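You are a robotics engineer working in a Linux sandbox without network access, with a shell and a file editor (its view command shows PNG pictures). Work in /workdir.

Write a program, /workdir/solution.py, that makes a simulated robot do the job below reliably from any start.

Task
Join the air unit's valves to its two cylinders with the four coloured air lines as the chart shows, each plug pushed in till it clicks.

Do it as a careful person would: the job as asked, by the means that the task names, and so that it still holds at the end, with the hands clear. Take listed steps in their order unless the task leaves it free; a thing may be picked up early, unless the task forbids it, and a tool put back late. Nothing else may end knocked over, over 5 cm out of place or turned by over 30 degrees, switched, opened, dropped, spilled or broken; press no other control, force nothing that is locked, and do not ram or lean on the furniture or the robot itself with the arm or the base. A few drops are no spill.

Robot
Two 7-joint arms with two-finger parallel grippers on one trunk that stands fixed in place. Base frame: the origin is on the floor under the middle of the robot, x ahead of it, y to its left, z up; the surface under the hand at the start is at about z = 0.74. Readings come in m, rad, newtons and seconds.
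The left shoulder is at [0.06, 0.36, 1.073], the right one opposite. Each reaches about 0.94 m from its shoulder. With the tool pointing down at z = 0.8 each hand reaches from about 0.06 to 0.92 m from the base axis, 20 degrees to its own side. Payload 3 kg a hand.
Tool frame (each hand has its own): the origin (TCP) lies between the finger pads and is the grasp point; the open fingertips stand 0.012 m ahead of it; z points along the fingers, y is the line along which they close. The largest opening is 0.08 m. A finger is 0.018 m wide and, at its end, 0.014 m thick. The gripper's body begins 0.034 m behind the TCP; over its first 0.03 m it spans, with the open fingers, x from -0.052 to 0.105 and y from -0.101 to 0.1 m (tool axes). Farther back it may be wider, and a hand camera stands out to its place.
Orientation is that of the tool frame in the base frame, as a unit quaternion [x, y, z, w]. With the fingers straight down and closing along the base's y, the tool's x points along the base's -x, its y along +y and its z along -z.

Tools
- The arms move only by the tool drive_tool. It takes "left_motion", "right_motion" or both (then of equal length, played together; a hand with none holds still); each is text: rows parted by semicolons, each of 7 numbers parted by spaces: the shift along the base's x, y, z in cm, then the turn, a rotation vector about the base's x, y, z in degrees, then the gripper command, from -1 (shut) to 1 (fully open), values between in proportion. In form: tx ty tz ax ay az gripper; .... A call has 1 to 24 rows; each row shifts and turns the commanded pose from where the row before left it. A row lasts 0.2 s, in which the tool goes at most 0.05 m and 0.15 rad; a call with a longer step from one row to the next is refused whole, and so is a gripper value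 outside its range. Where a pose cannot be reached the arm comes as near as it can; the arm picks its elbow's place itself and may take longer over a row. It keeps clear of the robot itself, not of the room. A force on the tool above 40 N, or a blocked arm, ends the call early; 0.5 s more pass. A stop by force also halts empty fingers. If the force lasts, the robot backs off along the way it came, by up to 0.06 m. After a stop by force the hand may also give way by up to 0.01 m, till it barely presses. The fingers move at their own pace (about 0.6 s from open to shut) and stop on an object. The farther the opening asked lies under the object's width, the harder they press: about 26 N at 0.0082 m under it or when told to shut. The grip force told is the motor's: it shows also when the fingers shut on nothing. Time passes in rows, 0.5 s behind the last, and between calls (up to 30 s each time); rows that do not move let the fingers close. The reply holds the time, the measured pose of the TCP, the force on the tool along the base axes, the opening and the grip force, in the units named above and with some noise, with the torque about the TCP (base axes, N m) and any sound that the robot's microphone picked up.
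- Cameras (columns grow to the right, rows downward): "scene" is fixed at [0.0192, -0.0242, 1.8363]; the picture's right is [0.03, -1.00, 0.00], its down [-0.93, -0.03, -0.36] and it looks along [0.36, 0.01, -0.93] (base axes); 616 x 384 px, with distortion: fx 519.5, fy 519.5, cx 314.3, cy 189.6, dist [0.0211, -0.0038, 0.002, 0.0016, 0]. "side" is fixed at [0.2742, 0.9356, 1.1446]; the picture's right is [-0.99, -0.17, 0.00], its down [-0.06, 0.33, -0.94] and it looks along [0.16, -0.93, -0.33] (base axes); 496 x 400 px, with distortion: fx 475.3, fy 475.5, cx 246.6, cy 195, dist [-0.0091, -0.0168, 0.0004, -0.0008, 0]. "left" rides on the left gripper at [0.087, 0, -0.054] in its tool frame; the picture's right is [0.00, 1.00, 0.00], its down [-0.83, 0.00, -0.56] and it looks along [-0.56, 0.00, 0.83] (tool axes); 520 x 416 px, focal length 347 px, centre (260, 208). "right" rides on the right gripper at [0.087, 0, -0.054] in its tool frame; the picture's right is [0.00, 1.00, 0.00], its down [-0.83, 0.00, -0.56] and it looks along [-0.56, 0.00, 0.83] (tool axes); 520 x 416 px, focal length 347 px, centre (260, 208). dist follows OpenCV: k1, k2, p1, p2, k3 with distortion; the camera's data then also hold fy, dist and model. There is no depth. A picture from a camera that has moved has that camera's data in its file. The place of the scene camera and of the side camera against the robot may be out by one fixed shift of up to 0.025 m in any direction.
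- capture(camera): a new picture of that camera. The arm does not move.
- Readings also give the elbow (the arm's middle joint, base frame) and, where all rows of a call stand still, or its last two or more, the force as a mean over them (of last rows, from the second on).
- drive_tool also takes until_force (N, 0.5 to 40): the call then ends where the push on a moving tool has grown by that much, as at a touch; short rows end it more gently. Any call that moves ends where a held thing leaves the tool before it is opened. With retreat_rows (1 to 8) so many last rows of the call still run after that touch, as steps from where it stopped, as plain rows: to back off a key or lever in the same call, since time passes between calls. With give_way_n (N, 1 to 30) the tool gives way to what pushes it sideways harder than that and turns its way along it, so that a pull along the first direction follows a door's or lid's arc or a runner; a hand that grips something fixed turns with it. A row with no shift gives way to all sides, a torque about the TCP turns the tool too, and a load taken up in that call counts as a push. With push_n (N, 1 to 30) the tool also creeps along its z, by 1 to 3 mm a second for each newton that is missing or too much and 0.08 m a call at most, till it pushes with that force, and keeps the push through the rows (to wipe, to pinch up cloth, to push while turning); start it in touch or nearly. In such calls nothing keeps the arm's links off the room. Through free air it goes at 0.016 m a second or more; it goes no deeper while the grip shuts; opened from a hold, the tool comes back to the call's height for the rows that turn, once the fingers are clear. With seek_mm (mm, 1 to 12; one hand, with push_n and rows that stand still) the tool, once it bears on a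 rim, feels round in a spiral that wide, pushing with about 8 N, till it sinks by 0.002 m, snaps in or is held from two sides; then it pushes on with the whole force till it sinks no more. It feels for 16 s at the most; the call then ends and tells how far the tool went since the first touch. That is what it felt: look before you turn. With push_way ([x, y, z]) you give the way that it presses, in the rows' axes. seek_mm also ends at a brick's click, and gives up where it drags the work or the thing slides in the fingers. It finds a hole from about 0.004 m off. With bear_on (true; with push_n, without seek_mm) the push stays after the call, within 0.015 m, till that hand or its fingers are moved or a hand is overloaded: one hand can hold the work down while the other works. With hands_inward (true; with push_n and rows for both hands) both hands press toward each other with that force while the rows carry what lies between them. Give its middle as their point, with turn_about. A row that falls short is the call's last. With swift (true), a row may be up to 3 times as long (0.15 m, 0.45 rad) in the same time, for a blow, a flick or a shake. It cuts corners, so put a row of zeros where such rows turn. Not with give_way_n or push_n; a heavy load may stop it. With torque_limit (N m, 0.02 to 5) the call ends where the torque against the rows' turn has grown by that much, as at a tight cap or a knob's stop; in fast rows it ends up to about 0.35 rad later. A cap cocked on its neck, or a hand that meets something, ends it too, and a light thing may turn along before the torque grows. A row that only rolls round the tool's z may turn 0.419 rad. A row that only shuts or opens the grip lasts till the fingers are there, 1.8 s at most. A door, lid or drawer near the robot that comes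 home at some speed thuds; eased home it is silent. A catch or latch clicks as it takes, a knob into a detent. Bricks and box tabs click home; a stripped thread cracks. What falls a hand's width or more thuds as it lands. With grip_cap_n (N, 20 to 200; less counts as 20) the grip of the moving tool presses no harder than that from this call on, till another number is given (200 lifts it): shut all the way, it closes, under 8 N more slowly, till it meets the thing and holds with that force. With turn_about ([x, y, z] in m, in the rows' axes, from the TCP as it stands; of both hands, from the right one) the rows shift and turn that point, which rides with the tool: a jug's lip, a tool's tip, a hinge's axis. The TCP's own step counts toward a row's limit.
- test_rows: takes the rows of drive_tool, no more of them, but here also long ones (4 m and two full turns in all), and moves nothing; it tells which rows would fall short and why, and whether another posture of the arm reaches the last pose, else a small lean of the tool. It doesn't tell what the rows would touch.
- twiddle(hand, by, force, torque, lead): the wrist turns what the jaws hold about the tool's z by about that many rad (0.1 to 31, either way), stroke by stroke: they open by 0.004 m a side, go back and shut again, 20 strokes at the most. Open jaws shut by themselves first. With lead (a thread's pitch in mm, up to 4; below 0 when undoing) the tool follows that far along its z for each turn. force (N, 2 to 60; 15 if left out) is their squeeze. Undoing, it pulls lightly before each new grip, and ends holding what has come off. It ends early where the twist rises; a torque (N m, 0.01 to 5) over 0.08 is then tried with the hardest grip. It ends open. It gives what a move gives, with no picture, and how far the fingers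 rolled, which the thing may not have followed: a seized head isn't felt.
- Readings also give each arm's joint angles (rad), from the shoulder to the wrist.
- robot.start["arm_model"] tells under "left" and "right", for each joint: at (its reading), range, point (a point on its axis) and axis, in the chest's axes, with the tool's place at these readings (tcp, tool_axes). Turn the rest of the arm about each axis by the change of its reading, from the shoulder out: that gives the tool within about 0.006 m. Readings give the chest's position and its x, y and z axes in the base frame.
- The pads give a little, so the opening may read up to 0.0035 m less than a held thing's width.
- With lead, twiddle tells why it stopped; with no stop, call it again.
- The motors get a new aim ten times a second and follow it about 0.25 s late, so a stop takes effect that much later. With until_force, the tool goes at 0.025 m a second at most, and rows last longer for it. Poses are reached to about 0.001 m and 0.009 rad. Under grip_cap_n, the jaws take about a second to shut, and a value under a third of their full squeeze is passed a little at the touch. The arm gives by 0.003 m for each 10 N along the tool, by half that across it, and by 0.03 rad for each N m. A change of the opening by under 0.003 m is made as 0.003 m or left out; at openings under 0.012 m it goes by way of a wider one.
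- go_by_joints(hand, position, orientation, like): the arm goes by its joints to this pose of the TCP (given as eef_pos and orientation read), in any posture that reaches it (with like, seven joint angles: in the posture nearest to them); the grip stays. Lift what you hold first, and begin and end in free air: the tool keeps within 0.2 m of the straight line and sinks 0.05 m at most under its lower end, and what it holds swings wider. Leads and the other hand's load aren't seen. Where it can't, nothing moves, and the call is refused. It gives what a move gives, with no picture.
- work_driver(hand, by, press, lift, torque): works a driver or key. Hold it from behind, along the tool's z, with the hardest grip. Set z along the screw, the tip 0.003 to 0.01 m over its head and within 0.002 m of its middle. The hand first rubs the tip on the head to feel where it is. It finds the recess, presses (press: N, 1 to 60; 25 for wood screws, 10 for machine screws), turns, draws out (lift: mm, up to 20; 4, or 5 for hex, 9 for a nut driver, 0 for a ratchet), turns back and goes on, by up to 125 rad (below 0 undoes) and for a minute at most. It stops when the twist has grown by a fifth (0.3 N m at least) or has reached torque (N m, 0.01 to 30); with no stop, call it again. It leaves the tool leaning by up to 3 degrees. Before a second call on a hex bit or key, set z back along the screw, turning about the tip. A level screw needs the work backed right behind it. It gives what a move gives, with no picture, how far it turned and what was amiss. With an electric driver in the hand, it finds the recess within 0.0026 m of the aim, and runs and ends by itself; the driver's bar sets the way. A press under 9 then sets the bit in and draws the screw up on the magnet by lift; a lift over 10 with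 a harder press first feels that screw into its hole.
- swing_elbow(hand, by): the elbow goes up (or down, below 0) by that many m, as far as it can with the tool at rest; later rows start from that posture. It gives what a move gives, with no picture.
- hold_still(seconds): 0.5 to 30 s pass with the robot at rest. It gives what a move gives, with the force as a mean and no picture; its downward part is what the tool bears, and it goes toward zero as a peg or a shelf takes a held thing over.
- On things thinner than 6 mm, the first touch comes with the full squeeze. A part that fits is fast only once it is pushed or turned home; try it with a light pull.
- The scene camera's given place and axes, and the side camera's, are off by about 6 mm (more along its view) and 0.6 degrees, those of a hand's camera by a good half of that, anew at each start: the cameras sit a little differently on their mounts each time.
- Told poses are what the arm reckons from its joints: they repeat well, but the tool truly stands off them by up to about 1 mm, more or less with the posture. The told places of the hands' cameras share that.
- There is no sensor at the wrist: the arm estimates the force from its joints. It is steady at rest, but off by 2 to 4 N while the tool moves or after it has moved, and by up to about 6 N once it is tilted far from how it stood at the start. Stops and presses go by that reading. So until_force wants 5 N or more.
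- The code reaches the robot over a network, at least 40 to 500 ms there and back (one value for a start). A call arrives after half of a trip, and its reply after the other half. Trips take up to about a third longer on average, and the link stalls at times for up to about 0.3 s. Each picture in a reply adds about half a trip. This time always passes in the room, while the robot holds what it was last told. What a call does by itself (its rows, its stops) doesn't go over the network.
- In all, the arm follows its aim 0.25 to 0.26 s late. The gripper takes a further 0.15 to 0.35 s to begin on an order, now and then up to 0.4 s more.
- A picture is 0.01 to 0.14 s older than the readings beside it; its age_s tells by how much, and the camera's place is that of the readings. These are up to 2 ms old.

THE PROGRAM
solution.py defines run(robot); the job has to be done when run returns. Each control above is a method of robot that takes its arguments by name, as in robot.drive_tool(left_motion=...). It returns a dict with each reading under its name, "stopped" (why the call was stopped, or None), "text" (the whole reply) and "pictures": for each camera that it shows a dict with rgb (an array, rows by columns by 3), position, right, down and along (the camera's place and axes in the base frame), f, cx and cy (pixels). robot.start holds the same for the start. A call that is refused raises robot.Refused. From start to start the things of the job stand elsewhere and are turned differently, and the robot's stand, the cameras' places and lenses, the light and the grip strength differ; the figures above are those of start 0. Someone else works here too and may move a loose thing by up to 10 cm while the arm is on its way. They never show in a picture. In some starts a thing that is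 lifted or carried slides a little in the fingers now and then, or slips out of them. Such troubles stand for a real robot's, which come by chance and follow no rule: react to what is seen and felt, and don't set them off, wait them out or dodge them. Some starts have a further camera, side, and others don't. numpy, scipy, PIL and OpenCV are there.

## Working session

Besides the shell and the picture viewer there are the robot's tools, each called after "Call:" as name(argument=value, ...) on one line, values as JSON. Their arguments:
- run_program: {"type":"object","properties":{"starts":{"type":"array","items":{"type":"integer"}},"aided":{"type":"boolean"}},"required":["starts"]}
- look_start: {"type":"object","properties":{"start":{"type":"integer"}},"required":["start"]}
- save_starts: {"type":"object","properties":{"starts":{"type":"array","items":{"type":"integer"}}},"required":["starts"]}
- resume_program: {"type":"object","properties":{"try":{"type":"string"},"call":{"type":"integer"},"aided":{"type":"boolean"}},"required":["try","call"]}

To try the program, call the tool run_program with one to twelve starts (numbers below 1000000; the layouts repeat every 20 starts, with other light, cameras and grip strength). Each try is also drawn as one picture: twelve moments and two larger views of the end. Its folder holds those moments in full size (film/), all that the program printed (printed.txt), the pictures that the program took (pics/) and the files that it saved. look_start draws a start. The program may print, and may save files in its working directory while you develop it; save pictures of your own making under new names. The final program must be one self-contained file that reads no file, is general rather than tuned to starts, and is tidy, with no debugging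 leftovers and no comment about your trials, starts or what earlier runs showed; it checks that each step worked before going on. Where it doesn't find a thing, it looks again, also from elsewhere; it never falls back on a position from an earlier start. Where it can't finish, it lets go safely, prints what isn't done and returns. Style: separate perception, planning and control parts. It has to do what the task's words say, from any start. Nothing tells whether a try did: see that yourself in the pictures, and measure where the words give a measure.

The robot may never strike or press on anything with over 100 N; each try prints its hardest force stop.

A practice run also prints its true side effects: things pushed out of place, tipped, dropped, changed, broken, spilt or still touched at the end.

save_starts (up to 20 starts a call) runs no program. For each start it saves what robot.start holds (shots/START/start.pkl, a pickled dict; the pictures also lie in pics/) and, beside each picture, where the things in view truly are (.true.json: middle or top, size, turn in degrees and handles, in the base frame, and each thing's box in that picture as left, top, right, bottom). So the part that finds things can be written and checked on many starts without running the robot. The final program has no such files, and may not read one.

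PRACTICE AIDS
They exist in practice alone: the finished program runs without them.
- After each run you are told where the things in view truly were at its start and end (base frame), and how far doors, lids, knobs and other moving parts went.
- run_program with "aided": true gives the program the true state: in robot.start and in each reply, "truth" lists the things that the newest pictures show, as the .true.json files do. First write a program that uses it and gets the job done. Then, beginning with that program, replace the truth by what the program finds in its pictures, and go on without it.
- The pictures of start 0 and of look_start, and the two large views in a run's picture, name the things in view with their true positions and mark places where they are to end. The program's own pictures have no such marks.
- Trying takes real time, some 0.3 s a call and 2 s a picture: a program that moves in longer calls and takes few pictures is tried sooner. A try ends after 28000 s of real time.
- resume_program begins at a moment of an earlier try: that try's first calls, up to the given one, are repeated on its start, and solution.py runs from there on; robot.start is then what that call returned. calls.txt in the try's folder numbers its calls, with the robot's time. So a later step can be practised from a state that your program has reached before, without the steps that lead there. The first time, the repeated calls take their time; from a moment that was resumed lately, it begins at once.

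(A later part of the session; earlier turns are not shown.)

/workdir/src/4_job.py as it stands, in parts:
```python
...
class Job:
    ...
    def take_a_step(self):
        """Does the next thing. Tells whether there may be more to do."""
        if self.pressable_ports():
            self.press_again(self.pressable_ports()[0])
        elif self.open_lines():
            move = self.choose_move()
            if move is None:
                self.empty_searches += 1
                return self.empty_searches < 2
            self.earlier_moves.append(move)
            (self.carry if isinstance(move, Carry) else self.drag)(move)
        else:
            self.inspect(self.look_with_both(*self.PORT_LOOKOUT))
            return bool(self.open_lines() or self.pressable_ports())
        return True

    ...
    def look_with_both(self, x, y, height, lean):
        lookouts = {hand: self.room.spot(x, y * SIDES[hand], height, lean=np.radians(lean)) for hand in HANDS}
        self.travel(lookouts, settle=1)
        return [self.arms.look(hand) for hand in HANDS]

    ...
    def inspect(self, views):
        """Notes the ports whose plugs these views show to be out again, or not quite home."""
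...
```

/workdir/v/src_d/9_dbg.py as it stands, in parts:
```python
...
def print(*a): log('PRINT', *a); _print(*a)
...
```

```bash
cd /workdir && cat src/2_plan*
```

```text
# ======================================================================================
# Planning
# ======================================================================================

SHOULDER = np.array([0.06, 0.36, 1.073])
WRIST = np.array([0.0, 0.0, -0.207])    # in tool axes
WRIST_OFFSET = 0.088                    # from there toward the shoulder, to where the forearm ends

LEAN = np.radians(6)                    # lifts the gripper's front over the valves' buttons
STEEP_LEAN = np.radians(17)             # for a plug that lies close under the ports
BACK_LEAN = np.radians(-16)             # for a plug that lies close to the shoulder
HOVER = 0.09
NUDGE = 0.06                            # how far a plug is shifted to make room for the fingers
LONG_NUDGE = 0.1                        # and how far to get it out of another line's loop
HANG_HEIGHT = 0.37                      # a line held at this height hangs free of the table
LIFT_OFF = (0.295, 0.345)               # between these heights its other plug leaves the table
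ROD = np.array([0.032, 0.225])          # in the unit's frame: the middle of the left cylinder's piston rod

# The unit's left half as blocks on the table: (x from, x to, y from, y to, top).
UNIT_BLOCKS = ((-0.022, 0.088, 0.0, 0.25, 0.004), (0.009, 0.057, 0.115, 0.21, 0.055), (0.022, 0.042, 0.21, 0.24, 0.04),
               (0.009, 0.085, 0.0, 0.078, 0.056), (0.022, 0.05, 0.0, 0.076, 0.087))
CHART_BLOCKS = ((-0.11, 0.16, -0.22, 0.22, 0.07), (-0.06, 0.16, -0.22, 0.22, 0.14),
                (-0.02, 0.16, -0.22, 0.22, 0.21), (0.02, 0.16, -0.22, 0.22, 0.28))


# ---- Room to move ---------------------------------------------------------------------

def wrist_heading(hand, pose):
    """The tool's heading, counted the way round that the wrist can turn, and what is left of its range."""
    x, y, _ = pose.position - SHOULDER * [1, SIDES[hand], 1]
    middle = np.arctan2(y, x) - SIDES[hand] * np.radians(45)
    turn = wrapped(pose.heading - middle)
    return middle + turn, np.radians(155) - abs(turn)


def strain(hand, *poses):
    """How badly these poses suit the arm: more as it is stretched, folded or twisted, infinite out of reach."""
    x, y, z = (np.array([pose.to_base(WRIST) for pose in poses]) - SHOULDER * [1, SIDES[hand], 1]).T
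    outward = np.hypot(x, y) - WRIST_OFFSET
    longest, shortest = np.hypot(outward, z).max(), np.hypot(outward, np.maximum(z, 0)).min()
    turn_left = min(wrist_heading(hand, pose)[1] for pose in poses)
    if longest > 0.705 or shortest < 0.185 or turn_left < 0:
        return np.inf
    return 2 * longest + 50 * max(0.0, 0.215 - shortest) + 6 * max(0.0, 0.3 - turn_left)


def poses_between(hand, start, end, spacing):
    """Evenly spaced poses from start to end."""
    swing = (wrist_heading(hand, end)[0] - wrist_heading(hand, start)[0]) * UP
    tilt = (Rotation.from_rotvec(-swing) * Rotation.from_matrix(end.axes @ start.axes.T)).as_rotvec()
    shift = end.position - start.position
    count = int(np.ceil(max(np.linalg.norm(shift) / spacing, np.linalg.norm(swing + tilt) / 0.125, 1)))
    return [Pose(start.position + share * shift,
                 (Rotation.from_rotvec(share * swing) * Rotation.from_rotvec(share * tilt)).as_matrix() @ start.axes)
            for share in np.linspace(0, 1, count + 1)]


def order_of_travel(starts, targets):
    """The groups of hands that move at a time. Where their ways come close, the one that draws back goes first."""
    outward = {hand: SIDES[hand] * np.array([starts[hand].position[1], targets[hand].position[1]]) for hand in targets}
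    if sum(way.min() for way in outward.values()) > 0.27:
        return [list(targets)]
    return [[hand] for hand in sorted(targets, key=lambda hand: outward[hand][0] - outward[hand][1])]


def hand_underside(opening):
    """Points on the fingers, the gripper's body, its camera and the wrist, in tool axes."""
    def sheet(x_from, x_to, half_width, z):
        return grid(np.linspace(x_from, x_to, int((x_to - x_from) / 0.008) + 2),
                    np.linspace(-half_width, half_width, int(half_width / 0.004) + 2), [z])

    finger = np.vstack([grid([-0.009, 0, 0.009], [0, 0.007, 0.014], [0.012]), grid([-0.011, 0.011], [0.018], [-0.005]),
                        grid([-0.012, 0.012], [0.025], [-0.02])]) + [0, opening / 2, 0]
    wrist = [[0.09 * np.cos(a), 0.09 * np.sin(a), z] for a in np.arange(0, 6.2, 0.3) for z in (-0.1, -0.2)]
    return np.vstack([finger, finger * [1, -1, 1], sheet(-0.032, 0.032, 0.102, -0.034),
                      sheet(-0.052, -0.036, 0.04, -0.04), sheet(0.065, 0.105, 0.025, -0.036), wrist])


class Room:
    """What the hands must keep off: the unit, the plugs in its ports and the chart."""

    def __init__(self, unit, chart, filled_ports):
        self.unit, self.chart, self.filled_ports = unit, chart, filled_ports
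        blocks = [*UNIT_BLOCKS, *[(x0, x1, -y1, -y0, top) for x0, x1, y0, y1, top in UNIT_BLOCKS]]
        blocks += [(0.0, 0.009, y - 0.009, y + 0.009, 0.051) for y in PORT_OFFSETS]
        blocks += [(-0.036, 0.0, y - 0.0075, y + 0.0075, 0.0495) for y in PORT_OFFSETS[sorted(filled_ports)]]
        self.solids = [(unit.frame, np.array(blocks))] + ([(chart.frame, np.array(CHART_BLOCKS))] if chart else [])

    def distance(self, points):
        """From the nearest of these points to the nearest block; below 0 inside one."""
        nearest = np.inf
        for frame, blocks in self.solids:
            x, y, z = frame.to_local(points).T[..., None]
            gaps = np.stack([np.maximum(blocks[:, 0] - x, x - blocks[:, 1]),
                             np.maximum(blocks[:, 2] - y, y - blocks[:, 3]), z - blocks[:, 4]])
            nearest = min(nearest, (np.linalg.norm(np.maximum(gaps, 0), axis=0) + np.minimum(gaps.max(0), 0)).min())
        return nearest

    def clearance(self, pose, opening):
        return self.distance(pose.to_base(hand_underside(opening)))

    def spot(self, x, y, z, heading=0.0, lean=LEAN):
        """A pose of the tool, given in the unit's frame."""
        return tool_pose(self.unit.frame.to_base([x, y, z]), self.unit.heading + heading, lean)

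    def parking(self, hand, work=None):
        """Where a hand waits: farther out if the other one reaches over to work at that pose."""
        reach = SIDES[hand] * self.unit.frame.to_local(work.position)[1] if work else 0.0
        return self.spot(-0.12, max(0.52, reach + 0.31) * SIDES[hand], HANG_HEIGHT, lean=0.0)

    def raised(self, pose, height):
        return pose.shifted(max(0.0, self.unit.table + height - pose.position[2]) * UP)

    def route(self, hand, start, end):
        """Up, across and down, no higher than it has to be."""
        for height in (0.075, 0.12, 0.2, HANG_HEIGHT):
            across = [self.raised(start, height), self.raised(end, height)]
            if all(self.clearance(pose, 0.04) > 0.012 for pose in poses_between(hand, *across, 0.02)):
                break
        return [*across, end]

    def seated_port(self, colour):
        """The port that holds one plug of that line, or None."""
        return next((port for port in self.chart.lines[colour] if port in self.filled_ports), None)


# ---- Grasps ---------------------------------------------------------------------------

@dataclass(frozen=True)
class Grasp:
    """A pose of the tool at a lying plug. lean and grip, the TCP, are given against that plug."""
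    pose: Pose
    lean: float
    grip: np.ndarray
    opening: float
    cost: float


def swept_by_fingers(pose, opening):
    """Points of the table that the fingers come down on and sweep as they shut."""
    points = grid(np.linspace(-0.01, 0.01, 9), np.linspace(0.006, opening / 2 + 0.015, 10), [0.012])
    return pose.to_base(np.vstack([points, points * [1, -1, 1]]))


def finger_room(pose, opening, neighbours):
    """How far the fingers keep from these plugs as they come down to that pose and shut."""
    tips = upright_pose(pose.to_base([0.0, 0.0, 0.006]), pose.heading)
    along, radii = np.transpose(PLUG_AS_BALLS)
    balls = np.reshape([plug.centre + np.outer(along, plug.axis) for plug in neighbours], (-1, len(along), 3))
    beyond = np.abs(tips.to_local(balls)[..., :2]) - [0.009, opening / 2 + 0.016]
    return (np.linalg.norm(np.maximum(beyond, 0), axis=2) - radii).min(initial=np.inf)


def neighbours_of(plug, ends):
    """The other loose plugs. ends holds each colour's loose ends."""
    return [end.plug for own in ends.values() for end in own if np.linalg.norm(end.plug.centre - plug.centre) > 0.008]


def plan_grasp(hand, plug, view, room, neighbours, backward=False):
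    """The best way to take a lying plug, or None.

    The fingers may come down askew, as the plug turns into line when they shut.
    """
    grasps = []
    for skew, lean in grid(np.radians([0, -12, 12, -24, 24, -36, 36]), [LEAN, STEEP_LEAN, BACK_LEAN]):
        fingertips = 0.012 * np.cos(lean) + 0.009 * abs(np.sin(lean))
        grip = np.array([0.012 * skew ** 2 - 0.002, 0.0, fingertips + 0.0022 - PLUG_RADIUS])
        turn = skew + backward * np.pi
        pose = tool_pose(plug_frame(plug).to_base(grip), plug.heading + turn, lean + plug.pitch * np.cos(turn))
        if strain(hand, pose) == np.inf:
            continue
        for play in (0.012, 0.007):
            opening = play + 2 * (PLUG_RADIUS / np.cos(skew) + 0.009 * abs(np.tan(skew)))
            clearance = min(room.clearance(pose, opening), finger_room(pose, opening, neighbours))
            if clearance > 0.001:
                cost = (abs(skew) + 4 * abs(lean - LEAN) + 5 * (lean < 0) + 30 * (0.012 - play)
                        + 200 * max(0.0, 0.007 - clearance) + 30 * litter(view, swept_by_fingers(pose, opening), plug))
                grasps.append(Grasp(pose, lean, grip, opening, cost))
    return min(grasps, key=lambda grasp: grasp.cost, default=None)


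def held_plug(tool, grasp, colour):
    """Where the plug is if the tool still holds it as it was grasped."""
    return Plug(colour, upright_pose(tool.position, tool.heading).to_base(-grasp.grip), tool.heading)


def seating_pose(room, port, tool, grasp, plug):
    """The tool's pose with the held plug home in that port; None if the plug has slid or tipped too far."""
    grip = plug_frame(plug).to_local(tool.position)
    pose = tool_pose(plug_frame(plug_in_port(room.unit, port, plug.colour)).to_base(grip), room.unit.heading,
                     grasp.lean - np.clip(plug.pitch, -np.radians(12), grasp.lean - np.radians(3)))
    firm = np.linalg.norm(grip - grasp.grip) < 0.0052 and -np.radians(14) < plug.pitch < np.radians(7)
    return pose if firm and room.clearance(pose, 2 * PLUG_RADIUS) > 0.001 else None


# ---- Carrying a line ------------------------------------------------------------------

def rod_side(room, ends):
    """The side of the unit, 1 or -1, where this line runs under a piston rod or out of sight beside one; else 0."""
    for end, side in product(ends, (1, -1)):
        distances = np.linalg.norm(room.unit.frame.to_local(end.tube)[:, :2] - ROD * [1, side], axis=1)
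        if distances.min() < 0.02 or distances[-1] < 0.06:
            return side
    return 0


def lifting_route(room, grasp, under_rod):
    """Lifts a line where it lies, clear of the unit, till it hangs, and takes it to the front of the unit.

    From under a rod it is first drawn out sideways, low over the table.
    """
    x, y, _ = room.unit.frame.to_local(grasp.position)
    low = [grasp.shifted(0.05 * UP)]
    if under_rod:
        x, y = np.clip(x, -0.07, 0.06), 0.47 * under_rod
        low.append(room.spot(x, y, 0.06))
    elif x > -0.07 and abs(y) > 0.25:
        x, y = min(x, 0.06), np.sign(y) * max(abs(y), 0.31)
    else:
        x = np.clip(x, -0.1, -0.07)
    return [*low, *(room.spot(x, y, height) for height in (*LIFT_OFF, HANG_HEIGHT)),
            room.spot(min(x, -0.07), y, HANG_HEIGHT)]


def landing_route(room, first, second, beyond):
    """Lowers a hanging line to its first port from that far beyond the second, where its other plug comes to lie.

    The hand moves on as it sinks, so the tube stays taut while that plug tips over.
    """
    y, span = PORT_OFFSETS[first], PORT_OFFSETS[second] - PORT_OFFSETS[first]
    slope = ((-0.075, 0.0, HANG_HEIGHT), (-0.075, 0.0, LIFT_OFF[1]), (-0.08, 0.04, 0.32), (-0.1, 0.11, 0.275),
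             (-0.13, 0.15, 0.19), (-0.14, np.inf, 0.095))
    return [room.spot(x, y + np.sign(span) * max(abs(span) + beyond - gone, 0.0), z, lean=LEAN if z > 0.25 else -LEAN)
            for x, gone, z in slope]


def landing_zone(room, first, second):
    """Points of the table that the line will cover as it comes down."""
    near, far = PORT_OFFSETS[first], PORT_OFFSETS[second]
    far += np.sign(far - near) * 0.07
    return room.unit.frame.to_base(grid(np.linspace(-0.18, -0.08, 6), np.linspace(near, far, 12), [0.0]))


def dragging_route(room, hand, start, end):
    """A low arc to just over the end; a long way from behind the ports goes out and round the unit."""
    x, y, _ = room.unit.frame.to_local(start.position)
    if x > 0 and np.linalg.norm(end.position - start.position) > 1.5 * NUDGE:
        y, heading = np.sign(y) * max(abs(y), 0.35), start.heading - room.unit.heading
        beside, before = (room.spot(along, y, 0.05, heading, 0.0) for along in (min(x, 0.15), -0.06))
        way = [*room.route(hand, start, beside)[:-1], before]
    else:
        between = poses_between(hand, start, end, 0.02)
        way = [between[len(between) // 2].shifted(0.04 * UP)]
    return [*way, end.shifted(0.03 * UP), end.shifted(0.006 * UP)]


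def shedding_routes(room, hand, pose):
    """Ways to shed a tube that clings to a finger: to where it is slack, a turn there, and out and up again."""
    y = np.clip(room.unit.frame.to_local(pose.position)[1], -0.1, 0.1)
    routes = [[room.spot(x, y, z, turn, 0.0) for x, z in ((-0.06, 0.11), (-0.1, 0.14), (-0.1, HANG_HEIGHT))]
              for turn in SIDES[hand] * np.radians([-90, 65, -135, 40, -180, 0])]
    return [route for route in routes if strain(hand, *route) < np.inf]


def free_spot(room, hand, views, colour, point, heading=0.0):
    """A bare place of the table before the unit and near that point, where a plug of that line can be laid."""
    y, port = np.clip(room.unit.frame.to_local(point)[1], -0.2, 0.2), room.seated_port(colour)
    if port is not None:
        y = np.clip(y, PORT_OFFSETS[port] - 0.13, PORT_OFFSETS[port] + 0.13)
    patch = grid(np.linspace(-0.04, 0.04, 21), np.linspace(-0.04, 0.04, 21), [0.0])
    others = [other for other in HUES if other != colour]

    def cost(spot):
        pose = room.spot(*spot, heading)
        return (40 * max(litter(view, pose.position + patch, colours=others) for view in views)
                + 6 * abs(spot[1] - y) + 10 * abs(spot[0] + 0.13) + min(strain(hand, pose), 10))

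    return min(grid([-0.1, -0.13, -0.16], y + np.arange(-0.09, 0.091, 0.03), [0.0]), key=cost)


# ---- What to do next ------------------------------------------------------------------

@dataclass(frozen=True)
class Carry:
    """Take this end with this hand to this port, or with no port to a free spot.

    A line whose other end is loose too is lifted till it hangs, and is then lowered along the landing.
    """
    end: LooseEnd
    hand: str
    backward: bool
    grasp: Grasp
    port: object
    cost: float
    under_rod: int = 0
    landing: list = None

    @property
    def key(self):
        return self.end.plug.colour, self.hand, self.backward, self.port

    @property
    def place(self):
        return self.end.plug.centre


@dataclass(frozen=True)
class Drag:
    """Pinch a tube at the first pose and draw it to the second, which brings its plug to where it can be taken."""
    OPENING = 0.02
    spot: TubeSpot
    hand: str
    start: Pose
    end: Pose
    cost: float

    @property
    def key(self):
        return self.spot.colour, self.hand, round(self.spot.rest / 0.03)

    @property
    def place(self):
        return self.spot.point


def repeats(move, earlier):
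    """Those of the earlier moves that were this one, begun at the same place."""
    return [other for other in earlier if other.key == move.key and np.linalg.norm(other.place - move.place) < 0.025]


def cost_after(move, earlier):
    """Each try makes the moves of that hand with that line dearer: the same move more, from the same place most."""
    alike = [other for other in earlier if other.key[:2] == move.key[:2]]
    same = [other for other in alike if other.key == move.key]
    drags = [other for other in earlier if other.key[0] == move.key[0] and isinstance(other, Drag)]
    return (move.cost + 0.4 * (len(alike) + len(same)) + 0.5 * len(repeats(move, same)) ** 2
            + 0.8 * len(drags) * isinstance(move, Drag))


def plan_carries(colour, ends, room):
    """All ways to take a plug of that line."""
    others = [end for other in ends if other != colour for end in ends[other]]
    buried = any(lies_under(own.view, colour, own.tube, other.plug.colour, other.tube)
                 for own in ends[colour] for other in others)
    ports, under_rod, carries = room.chart.lines[colour], rod_side(room, ends[colour]), []
    for end, hand, backward in product(ends[colour], HANDS, (False, True)):
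        grasp = plan_grasp(hand, end.plug, end.view, room, neighbours_of(end.plug, ends), backward)
        if grasp is None:
            continue
        cost = grasp.cost + 2.5 * buried + 2 * abs(under_rod) + 70 * end.cover
        carries.append(Carry(end, hand, backward, grasp, None, cost + 9 + strain(hand, grasp.pose)))
        for port, other_port in (ports, ports[::-1]):
            if backward or grasp.lean < 0 or port in room.filled_ports:
                continue
            poses = [grasp.pose, *(room.spot(x, PORT_OFFSETS[port], PORT_HEIGHT) for x in (-0.055, -0.02))]
            if other_port in room.filled_ports:
                carries.append(Carry(end, hand, backward, grasp, port, cost + strain(hand, *poses), under_rod))
                continue
            poses += lifting_route(room, grasp.pose, under_rod)
            first_cost = cost + 4 + landing_cost(end, others, room, port, other_port)
            for beyond in (0.055, 0.03, 0.0):
                landing = landing_route(room, port, other_port, beyond)
                carries.append(Carry(end, hand, backward, grasp, port,
                                     first_cost - 18 * beyond + strain(hand, *poses, *landing), under_rod, landing))
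    return [carry for carry in carries if carry.cost < np.inf]


def landing_cost(end, others, room, first, second):
    """Counts against a line curling the wrong way, other lines in the way, and a long line laid before a short one.

    A line that itself lies before the unit is better taken early.
    """
    wrong_curl = (1 - end.curl * np.sign(PORT_OFFSETS[second] - PORT_OFFSETS[first])) / 2
    zone = landing_zone(room, first, second)[:, None, :2]
    in_the_way = any(np.linalg.norm(zone - other.tube[:, :2], axis=2).min() < 0.025 for other in others)
    covers = any(port not in room.filled_ports for port in range(min(first, second) + 1, max(first, second)))
    x, y, _ = room.unit.frame.to_local(end.plug.centre)
    before_unit = x < 0 and abs(y) < 0.24
    return 4 * wrong_curl + 3 * in_the_way + 2.5 * covers + 0.6 * (first not in VALVE_PORTS) - 1.2 * before_unit


def pinch_pose(room, spot, heading):
    return tool_pose([*spot.point[:2], max(room.unit.table + 0.0135, spot.point[2] + 0.004)], heading)


def plan_pinches(spot, hand, goal, turn, cost, room, views, plugs):
    """All ways for that hand to pinch the tube at that spot, draw it to the goal and turn it by that much."""
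    drags, cost = [], cost + 15 * spot.rest + 40 * cover(views, spot.point, spot.colour)
    for skew, half_turn in grid(np.radians([0, -30, 30]), [0, np.pi]):
        start = pinch_pose(room, spot, spot.heading + skew + half_turn)
        end = tool_pose([*goal[:2], room.unit.table + 0.016], start.heading + turn)
        clearance = min(room.clearance(start, Drag.OPENING), room.clearance(end.shifted(0.006 * UP), Drag.OPENING),
                        finger_room(start, Drag.OPENING, plugs))
        if clearance > 0.002 and abs(wrist_heading(hand, end)[0] - wrist_heading(hand, start)[0] - turn) < 1:
            clutter = litter(spot.view, swept_by_fingers(start, Drag.OPENING))
            drags.append(Drag(spot, hand, start, end, cost + abs(skew) + 60 * clutter + strain(hand, start, end)))
    return [drag for drag in drags if drag.cost < np.inf]


def cover_after(plug, spot, goal, turn, views):
    """How far other lines will cover the plug after that drag. The more tube lies between, the more it lags."""
    rigid = goal + Rotation.from_rotvec(turn * UP).apply(plug.centre - spot.point)
    share = np.interp(spot.rest, [0.035, 0.075], [1.0, 0.55])
    return cover(views, plug.centre + share * (rigid - plug.centre) * [1, 1, 0], plug.colour)


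def plan_drags(spots, ends, room, views):
    """All ways to draw a line by one of these spots of its tube, till its loose plug lies in the open."""
    drags, unit, plugs = [], room.unit, [end.plug for own in ends.values() for end in own]
    for spot, hand in product(spots, HANDS):
        seated = room.seated_port(spot.colour)
        if seated is None:
            side, toward = np.sign(unit.frame.to_local(spot.point)[1]), spot.point
        else:
            side = np.sign(PORT_OFFSETS[list(room.chart.lines[spot.colour])].mean() - PORT_OFFSETS[seated])
            toward = unit.port(seated) + side * TUBE_LENGTH * unit.frame.axes[:, 1]
        heading = unit.heading + side * np.interp(spot.rest, [0.05, 0.13], np.radians([50, 90]))
        goal = (unit.frame.to_base(free_spot(room, hand, views, spot.colour, toward))
                - min(spot.rest, 0.09) * direction(heading))
        turn = wrapped(heading - spot.heading)
        if (np.linalg.norm(goal - spot.point) > 0.03 or abs(turn) > 0.5) and within_tube_reach(room, spot, goal):
            covers = [cover_after(end.plug, spot, goal, turn, views) for end in ends[spot.colour]]
            cost = 9 if seated is None else 70 * max(covers, default=0.0)
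            drags += plan_pinches(spot, hand, goal, turn, cost, room, views, plugs)
    return drags


def plan_nudges(end, ends, room, views):
    """All ways to shift a plug aside or back by its tube, to where the fingers have room for it."""
    plug, neighbours, drags = end.plug, neighbours_of(end.plug, ends), []
    spots = [spot for spot in spots_along(views, end.view, plug.colour, end.tube, room.unit, True) if spot.rest < 0.085]
    before_unit = room.unit.frame.to_local(plug.centre)[0] < 0
    for angle, way in grid(np.radians([90, -90, 135, -135, 180]), [NUDGE, LONG_NUDGE] if before_unit else [NUDGE]):
        shift = way * direction(plug.heading + angle)
        shifted = replace(plug, centre=plug.centre + shift)
        in_the_way = any(np.linalg.norm(plug.centre + shift / 2 - other.centre) < way / 2 for other in neighbours)
        grasps = [grasp for hand in HANDS if (grasp := plan_grasp(hand, shifted, end.view, room, neighbours))]
        if grasps and not in_the_way and room.unit.frame.to_local(shifted.centre)[0] > 0.035 - TABLE_DEPTH:
            cost = 0.7 + 5 * way + 6 * (room.seated_port(plug.colour) is None) + min(grasp.cost for grasp in grasps)
            for spot, hand in product(spots, HANDS):
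                goal = spot.point + shift
                if within_tube_reach(room, spot, goal):
                    covered = 70 * cover_after(plug, spot, goal, 0.0, views)
                    drags += plan_pinches(spot, hand, goal, 0.0, cost + covered, room, views, neighbours)
    return drags


def within_tube_reach(room, spot, goal):
    """Whether that spot of a tube can go to the goal without pulling on the line's seated plug."""
    seated = room.seated_port(spot.colour)
    if seated is None:
        return True
    tail = plug_frame(plug_in_port(room.unit, seated, spot.colour)).to_base([PLUG_TAIL, 0, 0])
    return np.linalg.norm(goal - tail) < TUBE_LENGTH - spot.rest
```

```bash
cd /workdir && python3 - <<'E'
p='src/4_job.py'
s=open(p).read()
old="""            self.earlier_moves.append(move)
            (self.carry if isinstance(move, Carry) else self.drag)(move)
"""
new="""            self.earlier_moves.append(move)
            pops = self.arms.pops
            (self.carry if isinstance(move, Carry) else self.drag)(move)
            if self.arms.pops > pops:
                self.inspect(self.look_with_both(*self.PORT_LOOKOUT))
"""
assert old in s
open(p,'w').write(s.replace(old,new))
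E
./build.sh final && awk 'length>120' solution.py; grep -n "log(" solution.py; python3 -m pyflakes solution.py 2>&1 | head; 
python3 - <<'E'
import ast,re
s=open('/workdir/solution.py').read()
t=ast.parse(s)
names=set()
for n in ast.walk(t):
    if isinstance(n,(ast.FunctionDef,ast.ClassDef)): names.add(n.name)
    if isinstance(n,ast.Assign):
        for x in n.targets:
            for y in ast.walk(x):
                if isinstance(y,ast.Name): names.add(y.id)
                if isinstance(y,ast.Attribute): names.add(y.attr)
    if isinstance(n,(ast.Import,ast.ImportFrom)):
        for a in n.names: names.add(a.asname or a.name)
for n in sorted(names):
    if len(re.findall(r'\b'+n+r'\b',s))<2: print('unused',n)
E
cp solution.py v/final_e.py; rm -rf v/src_e; cp -r src v/src_e; md5sum solution.py; diff v/final_d.py solution.py | head -300
```

```text
1680 solution.py
python3.13: No module named pyflakes
unused run
9a6407577678e38e304b504c402d6ed0  solution.py
726a727
> LONG_NUDGE = 0.1                        # and how far to get it out of another line's loop
1013a1015,1018
>     @property
>     def place(self):
>         return self.end.plug.centre
> 
1028a1034,1051
>     @property
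>     def place(self):
>         return self.spot.point
> 
> 
> def repeats(move, earlier):
>     """Those of the earlier moves that were this one, begun at the same place."""
>     return [other for other in earlier if other.key == move.key and np.linalg.norm(other.place - move.place) < 0.025]
> 
> 
> def cost_after(move, earlier):
>     """Each try makes the moves of that hand with that line dearer: the same move more, from the same place most."""
>     alike = [other for other in earlier if other.key[:2] == move.key[:2]]
>     same = [other for other in alike if other.key == move.key]
>     drags = [other for other in earlier if other.key[0] == move.key[0] and isinstance(other, Drag)]
>     return (move.cost + 0.4 * (len(alike) + len(same)) + 0.5 * len(repeats(move, same)) ** 2
>             + 0.8 * len(drags) * isinstance(move, Drag))
> 
1073c1096
<     return tool_pose([*spot.point[:2], max(room.unit.table + 0.013, spot.point[2] + 0.004)], heading)
---
>     return tool_pose([*spot.point[:2], max(room.unit.table + 0.0135, spot.point[2] + 0.004)], heading)
1089a1113,1119
> def cover_after(plug, spot, goal, turn, views):
>     """How far other lines will cover the plug after that drag. The more tube lies between, the more it lags."""
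>     rigid = goal + Rotation.from_rotvec(turn * UP).apply(plug.centre - spot.point)
>     share = np.interp(spot.rest, [0.035, 0.075], [1.0, 0.55])
>     return cover(views, plug.centre + share * (rigid - plug.centre) * [1, 1, 0], plug.colour)
> 
> 
1105c1135,1137
<             drags += plan_pinches(spot, hand, goal, turn, 9 * (seated is None), room, views, plugs)
---
>             covers = [cover_after(end.plug, spot, goal, turn, views) for end in ends[spot.colour]]
>             cost = 9 if seated is None else 70 * max(covers, default=0.0)
>             drags += plan_pinches(spot, hand, goal, turn, cost, room, views, plugs)
1113,1114c1145,1147
<     for angle in np.radians([90, -90, 135, -135, 180]):
<         shift = NUDGE * direction(plug.heading + angle)
---
>     before_unit = room.unit.frame.to_local(plug.centre)[0] < 0
>     for angle, way in grid(np.radians([90, -90, 135, -135, 180]), [NUDGE, LONG_NUDGE] if before_unit else [NUDGE]):
>         shift = way * direction(plug.heading + angle)
1116c1149
<         in_the_way = any(np.linalg.norm(plug.centre + shift / 2 - other.centre) < NUDGE / 2 for other in neighbours)
---
>         in_the_way = any(np.linalg.norm(plug.centre + shift / 2 - other.centre) < way / 2 for other in neighbours)
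1119,1122c1152,1157
<             cost = (1 + 6 * (room.seated_port(plug.colour) is None) + min(grasp.cost for grasp in grasps)
<                     + 70 * cover(views, shifted.centre, plug.colour))
<             drags += [drag for spot, hand in product(spots, HANDS) if within_tube_reach(room, spot, spot.point + shift)
<                       for drag in plan_pinches(spot, hand, spot.point + shift, 0.0, cost, room, views, neighbours)]
---
>             cost = 0.7 + 5 * way + 6 * (room.seated_port(plug.colour) is None) + min(grasp.cost for grasp in grasps)
>             for spot, hand in product(spots, HANDS):
>                 goal = spot.point + shift
>                 if within_tube_reach(room, spot, goal):
>                     covered = 70 * cover_after(plug, spot, goal, 0.0, views)
>                     drags += plan_pinches(spot, hand, goal, 0.0, cost + covered, room, views, neighbours)
1269c1304
<     MOST_ROUNDS = 40
---
>     MOST_ROUNDS = 60
1284c1319,1321
<         self.tries = Counter()
---
>         self.earlier_moves = []
>         self.presses = Counter()
>         self.empty_searches = 0
1292a1330,1332
>     def pressable_ports(self):
>         return [port for port in sorted(self.ajar_ports) if self.presses[port] < 2]
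> 
1311,1313c1351,1352
<         pressable = [port for port in sorted(self.ajar_ports) if self.tries["press", port] < 2]
<         if pressable:
<             self.press_again(pressable[0])
---
>         if self.pressable_ports():
>             self.press_again(self.pressable_ports()[0])
1317,1319c1356,1359
<                 self.tries["search"] += 1
<                 return self.tries["search"] < 2
<             self.tries.update([move.key, move.key[:2]])
---
>                 self.empty_searches += 1
>                 return self.empty_searches < 2
>             self.earlier_moves.append(move)
>             pops = self.arms.pops
1320a1361,1362
>             if self.arms.pops > pops:
>                 self.inspect(self.look_with_both(*self.PORT_LOOKOUT))
1323c1365
<             return bool(self.open_lines()) or any(self.tries["press", port] < 2 for port in self.ajar_ports)
---
>             return bool(self.open_lines() or self.pressable_ports())
1332,1333c1374,1375
<             failures = sum(self.tries[key] for key in {carry.key for carry in carries})
<             if failures >= 2 or all(carry.end.cover > 0.04 for carry in carries):
---
>             failures = {id(move) for carry in carries for move in repeats(carry, self.earlier_moves)}
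>             if len(failures) >= 2 or all(carry.end.cover > 0.04 for carry in carries):
1335,1342c1377,1379
<                 drags = plan_drags(spots, ends, room, self.views)
<                 drags += [drag for end in ends[colour] for drag in plan_nudges(end, ends, room, self.views)]
<                 moves += [replace(drag, cost=drag.cost + 0.8 * self.tries[colour, "drag"]) for drag in drags]
<         return min(moves, key=self.cost_now, default=None)
< 
<     def cost_now(self, move):
<         """Each try makes that move dearer, and also the other moves of that hand with that line."""
<         return move.cost + 0.6 * self.tries[move.key] ** 2 + 0.4 * self.tries[move.key[:2]]
---
>                 moves += plan_drags(spots, ends, room, self.views)
>                 moves += [drag for end in ends[colour] for drag in plan_nudges(end, ends, room, self.views)]
>         return min(moves, key=lambda move: cost_after(move, self.earlier_moves), default=None)
1504a1542,1544
>         if arms.reading["stopped"] or abs(arms.load(hand)) > 7:
>             # Fingers that bear on something jam as they shut.
>             arms.follow({hand: [arms.pose(hand).shifted(0.0007 * UP)]}, settle=1)
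1542c1582
<         self.tries = Counter({key: count for key, count in self.tries.items() if key[0] != self.colour_at(port)})
---
>         self.earlier_moves = [move for move in self.earlier_moves if move.key[0] != self.colour_at(port)]
1549c1589
<         self.tries["press", port] += 1
---
>         self.presses[port] += 1
1561d1600
<         self.tries[move.spot.colour, "drag"] += 1
```

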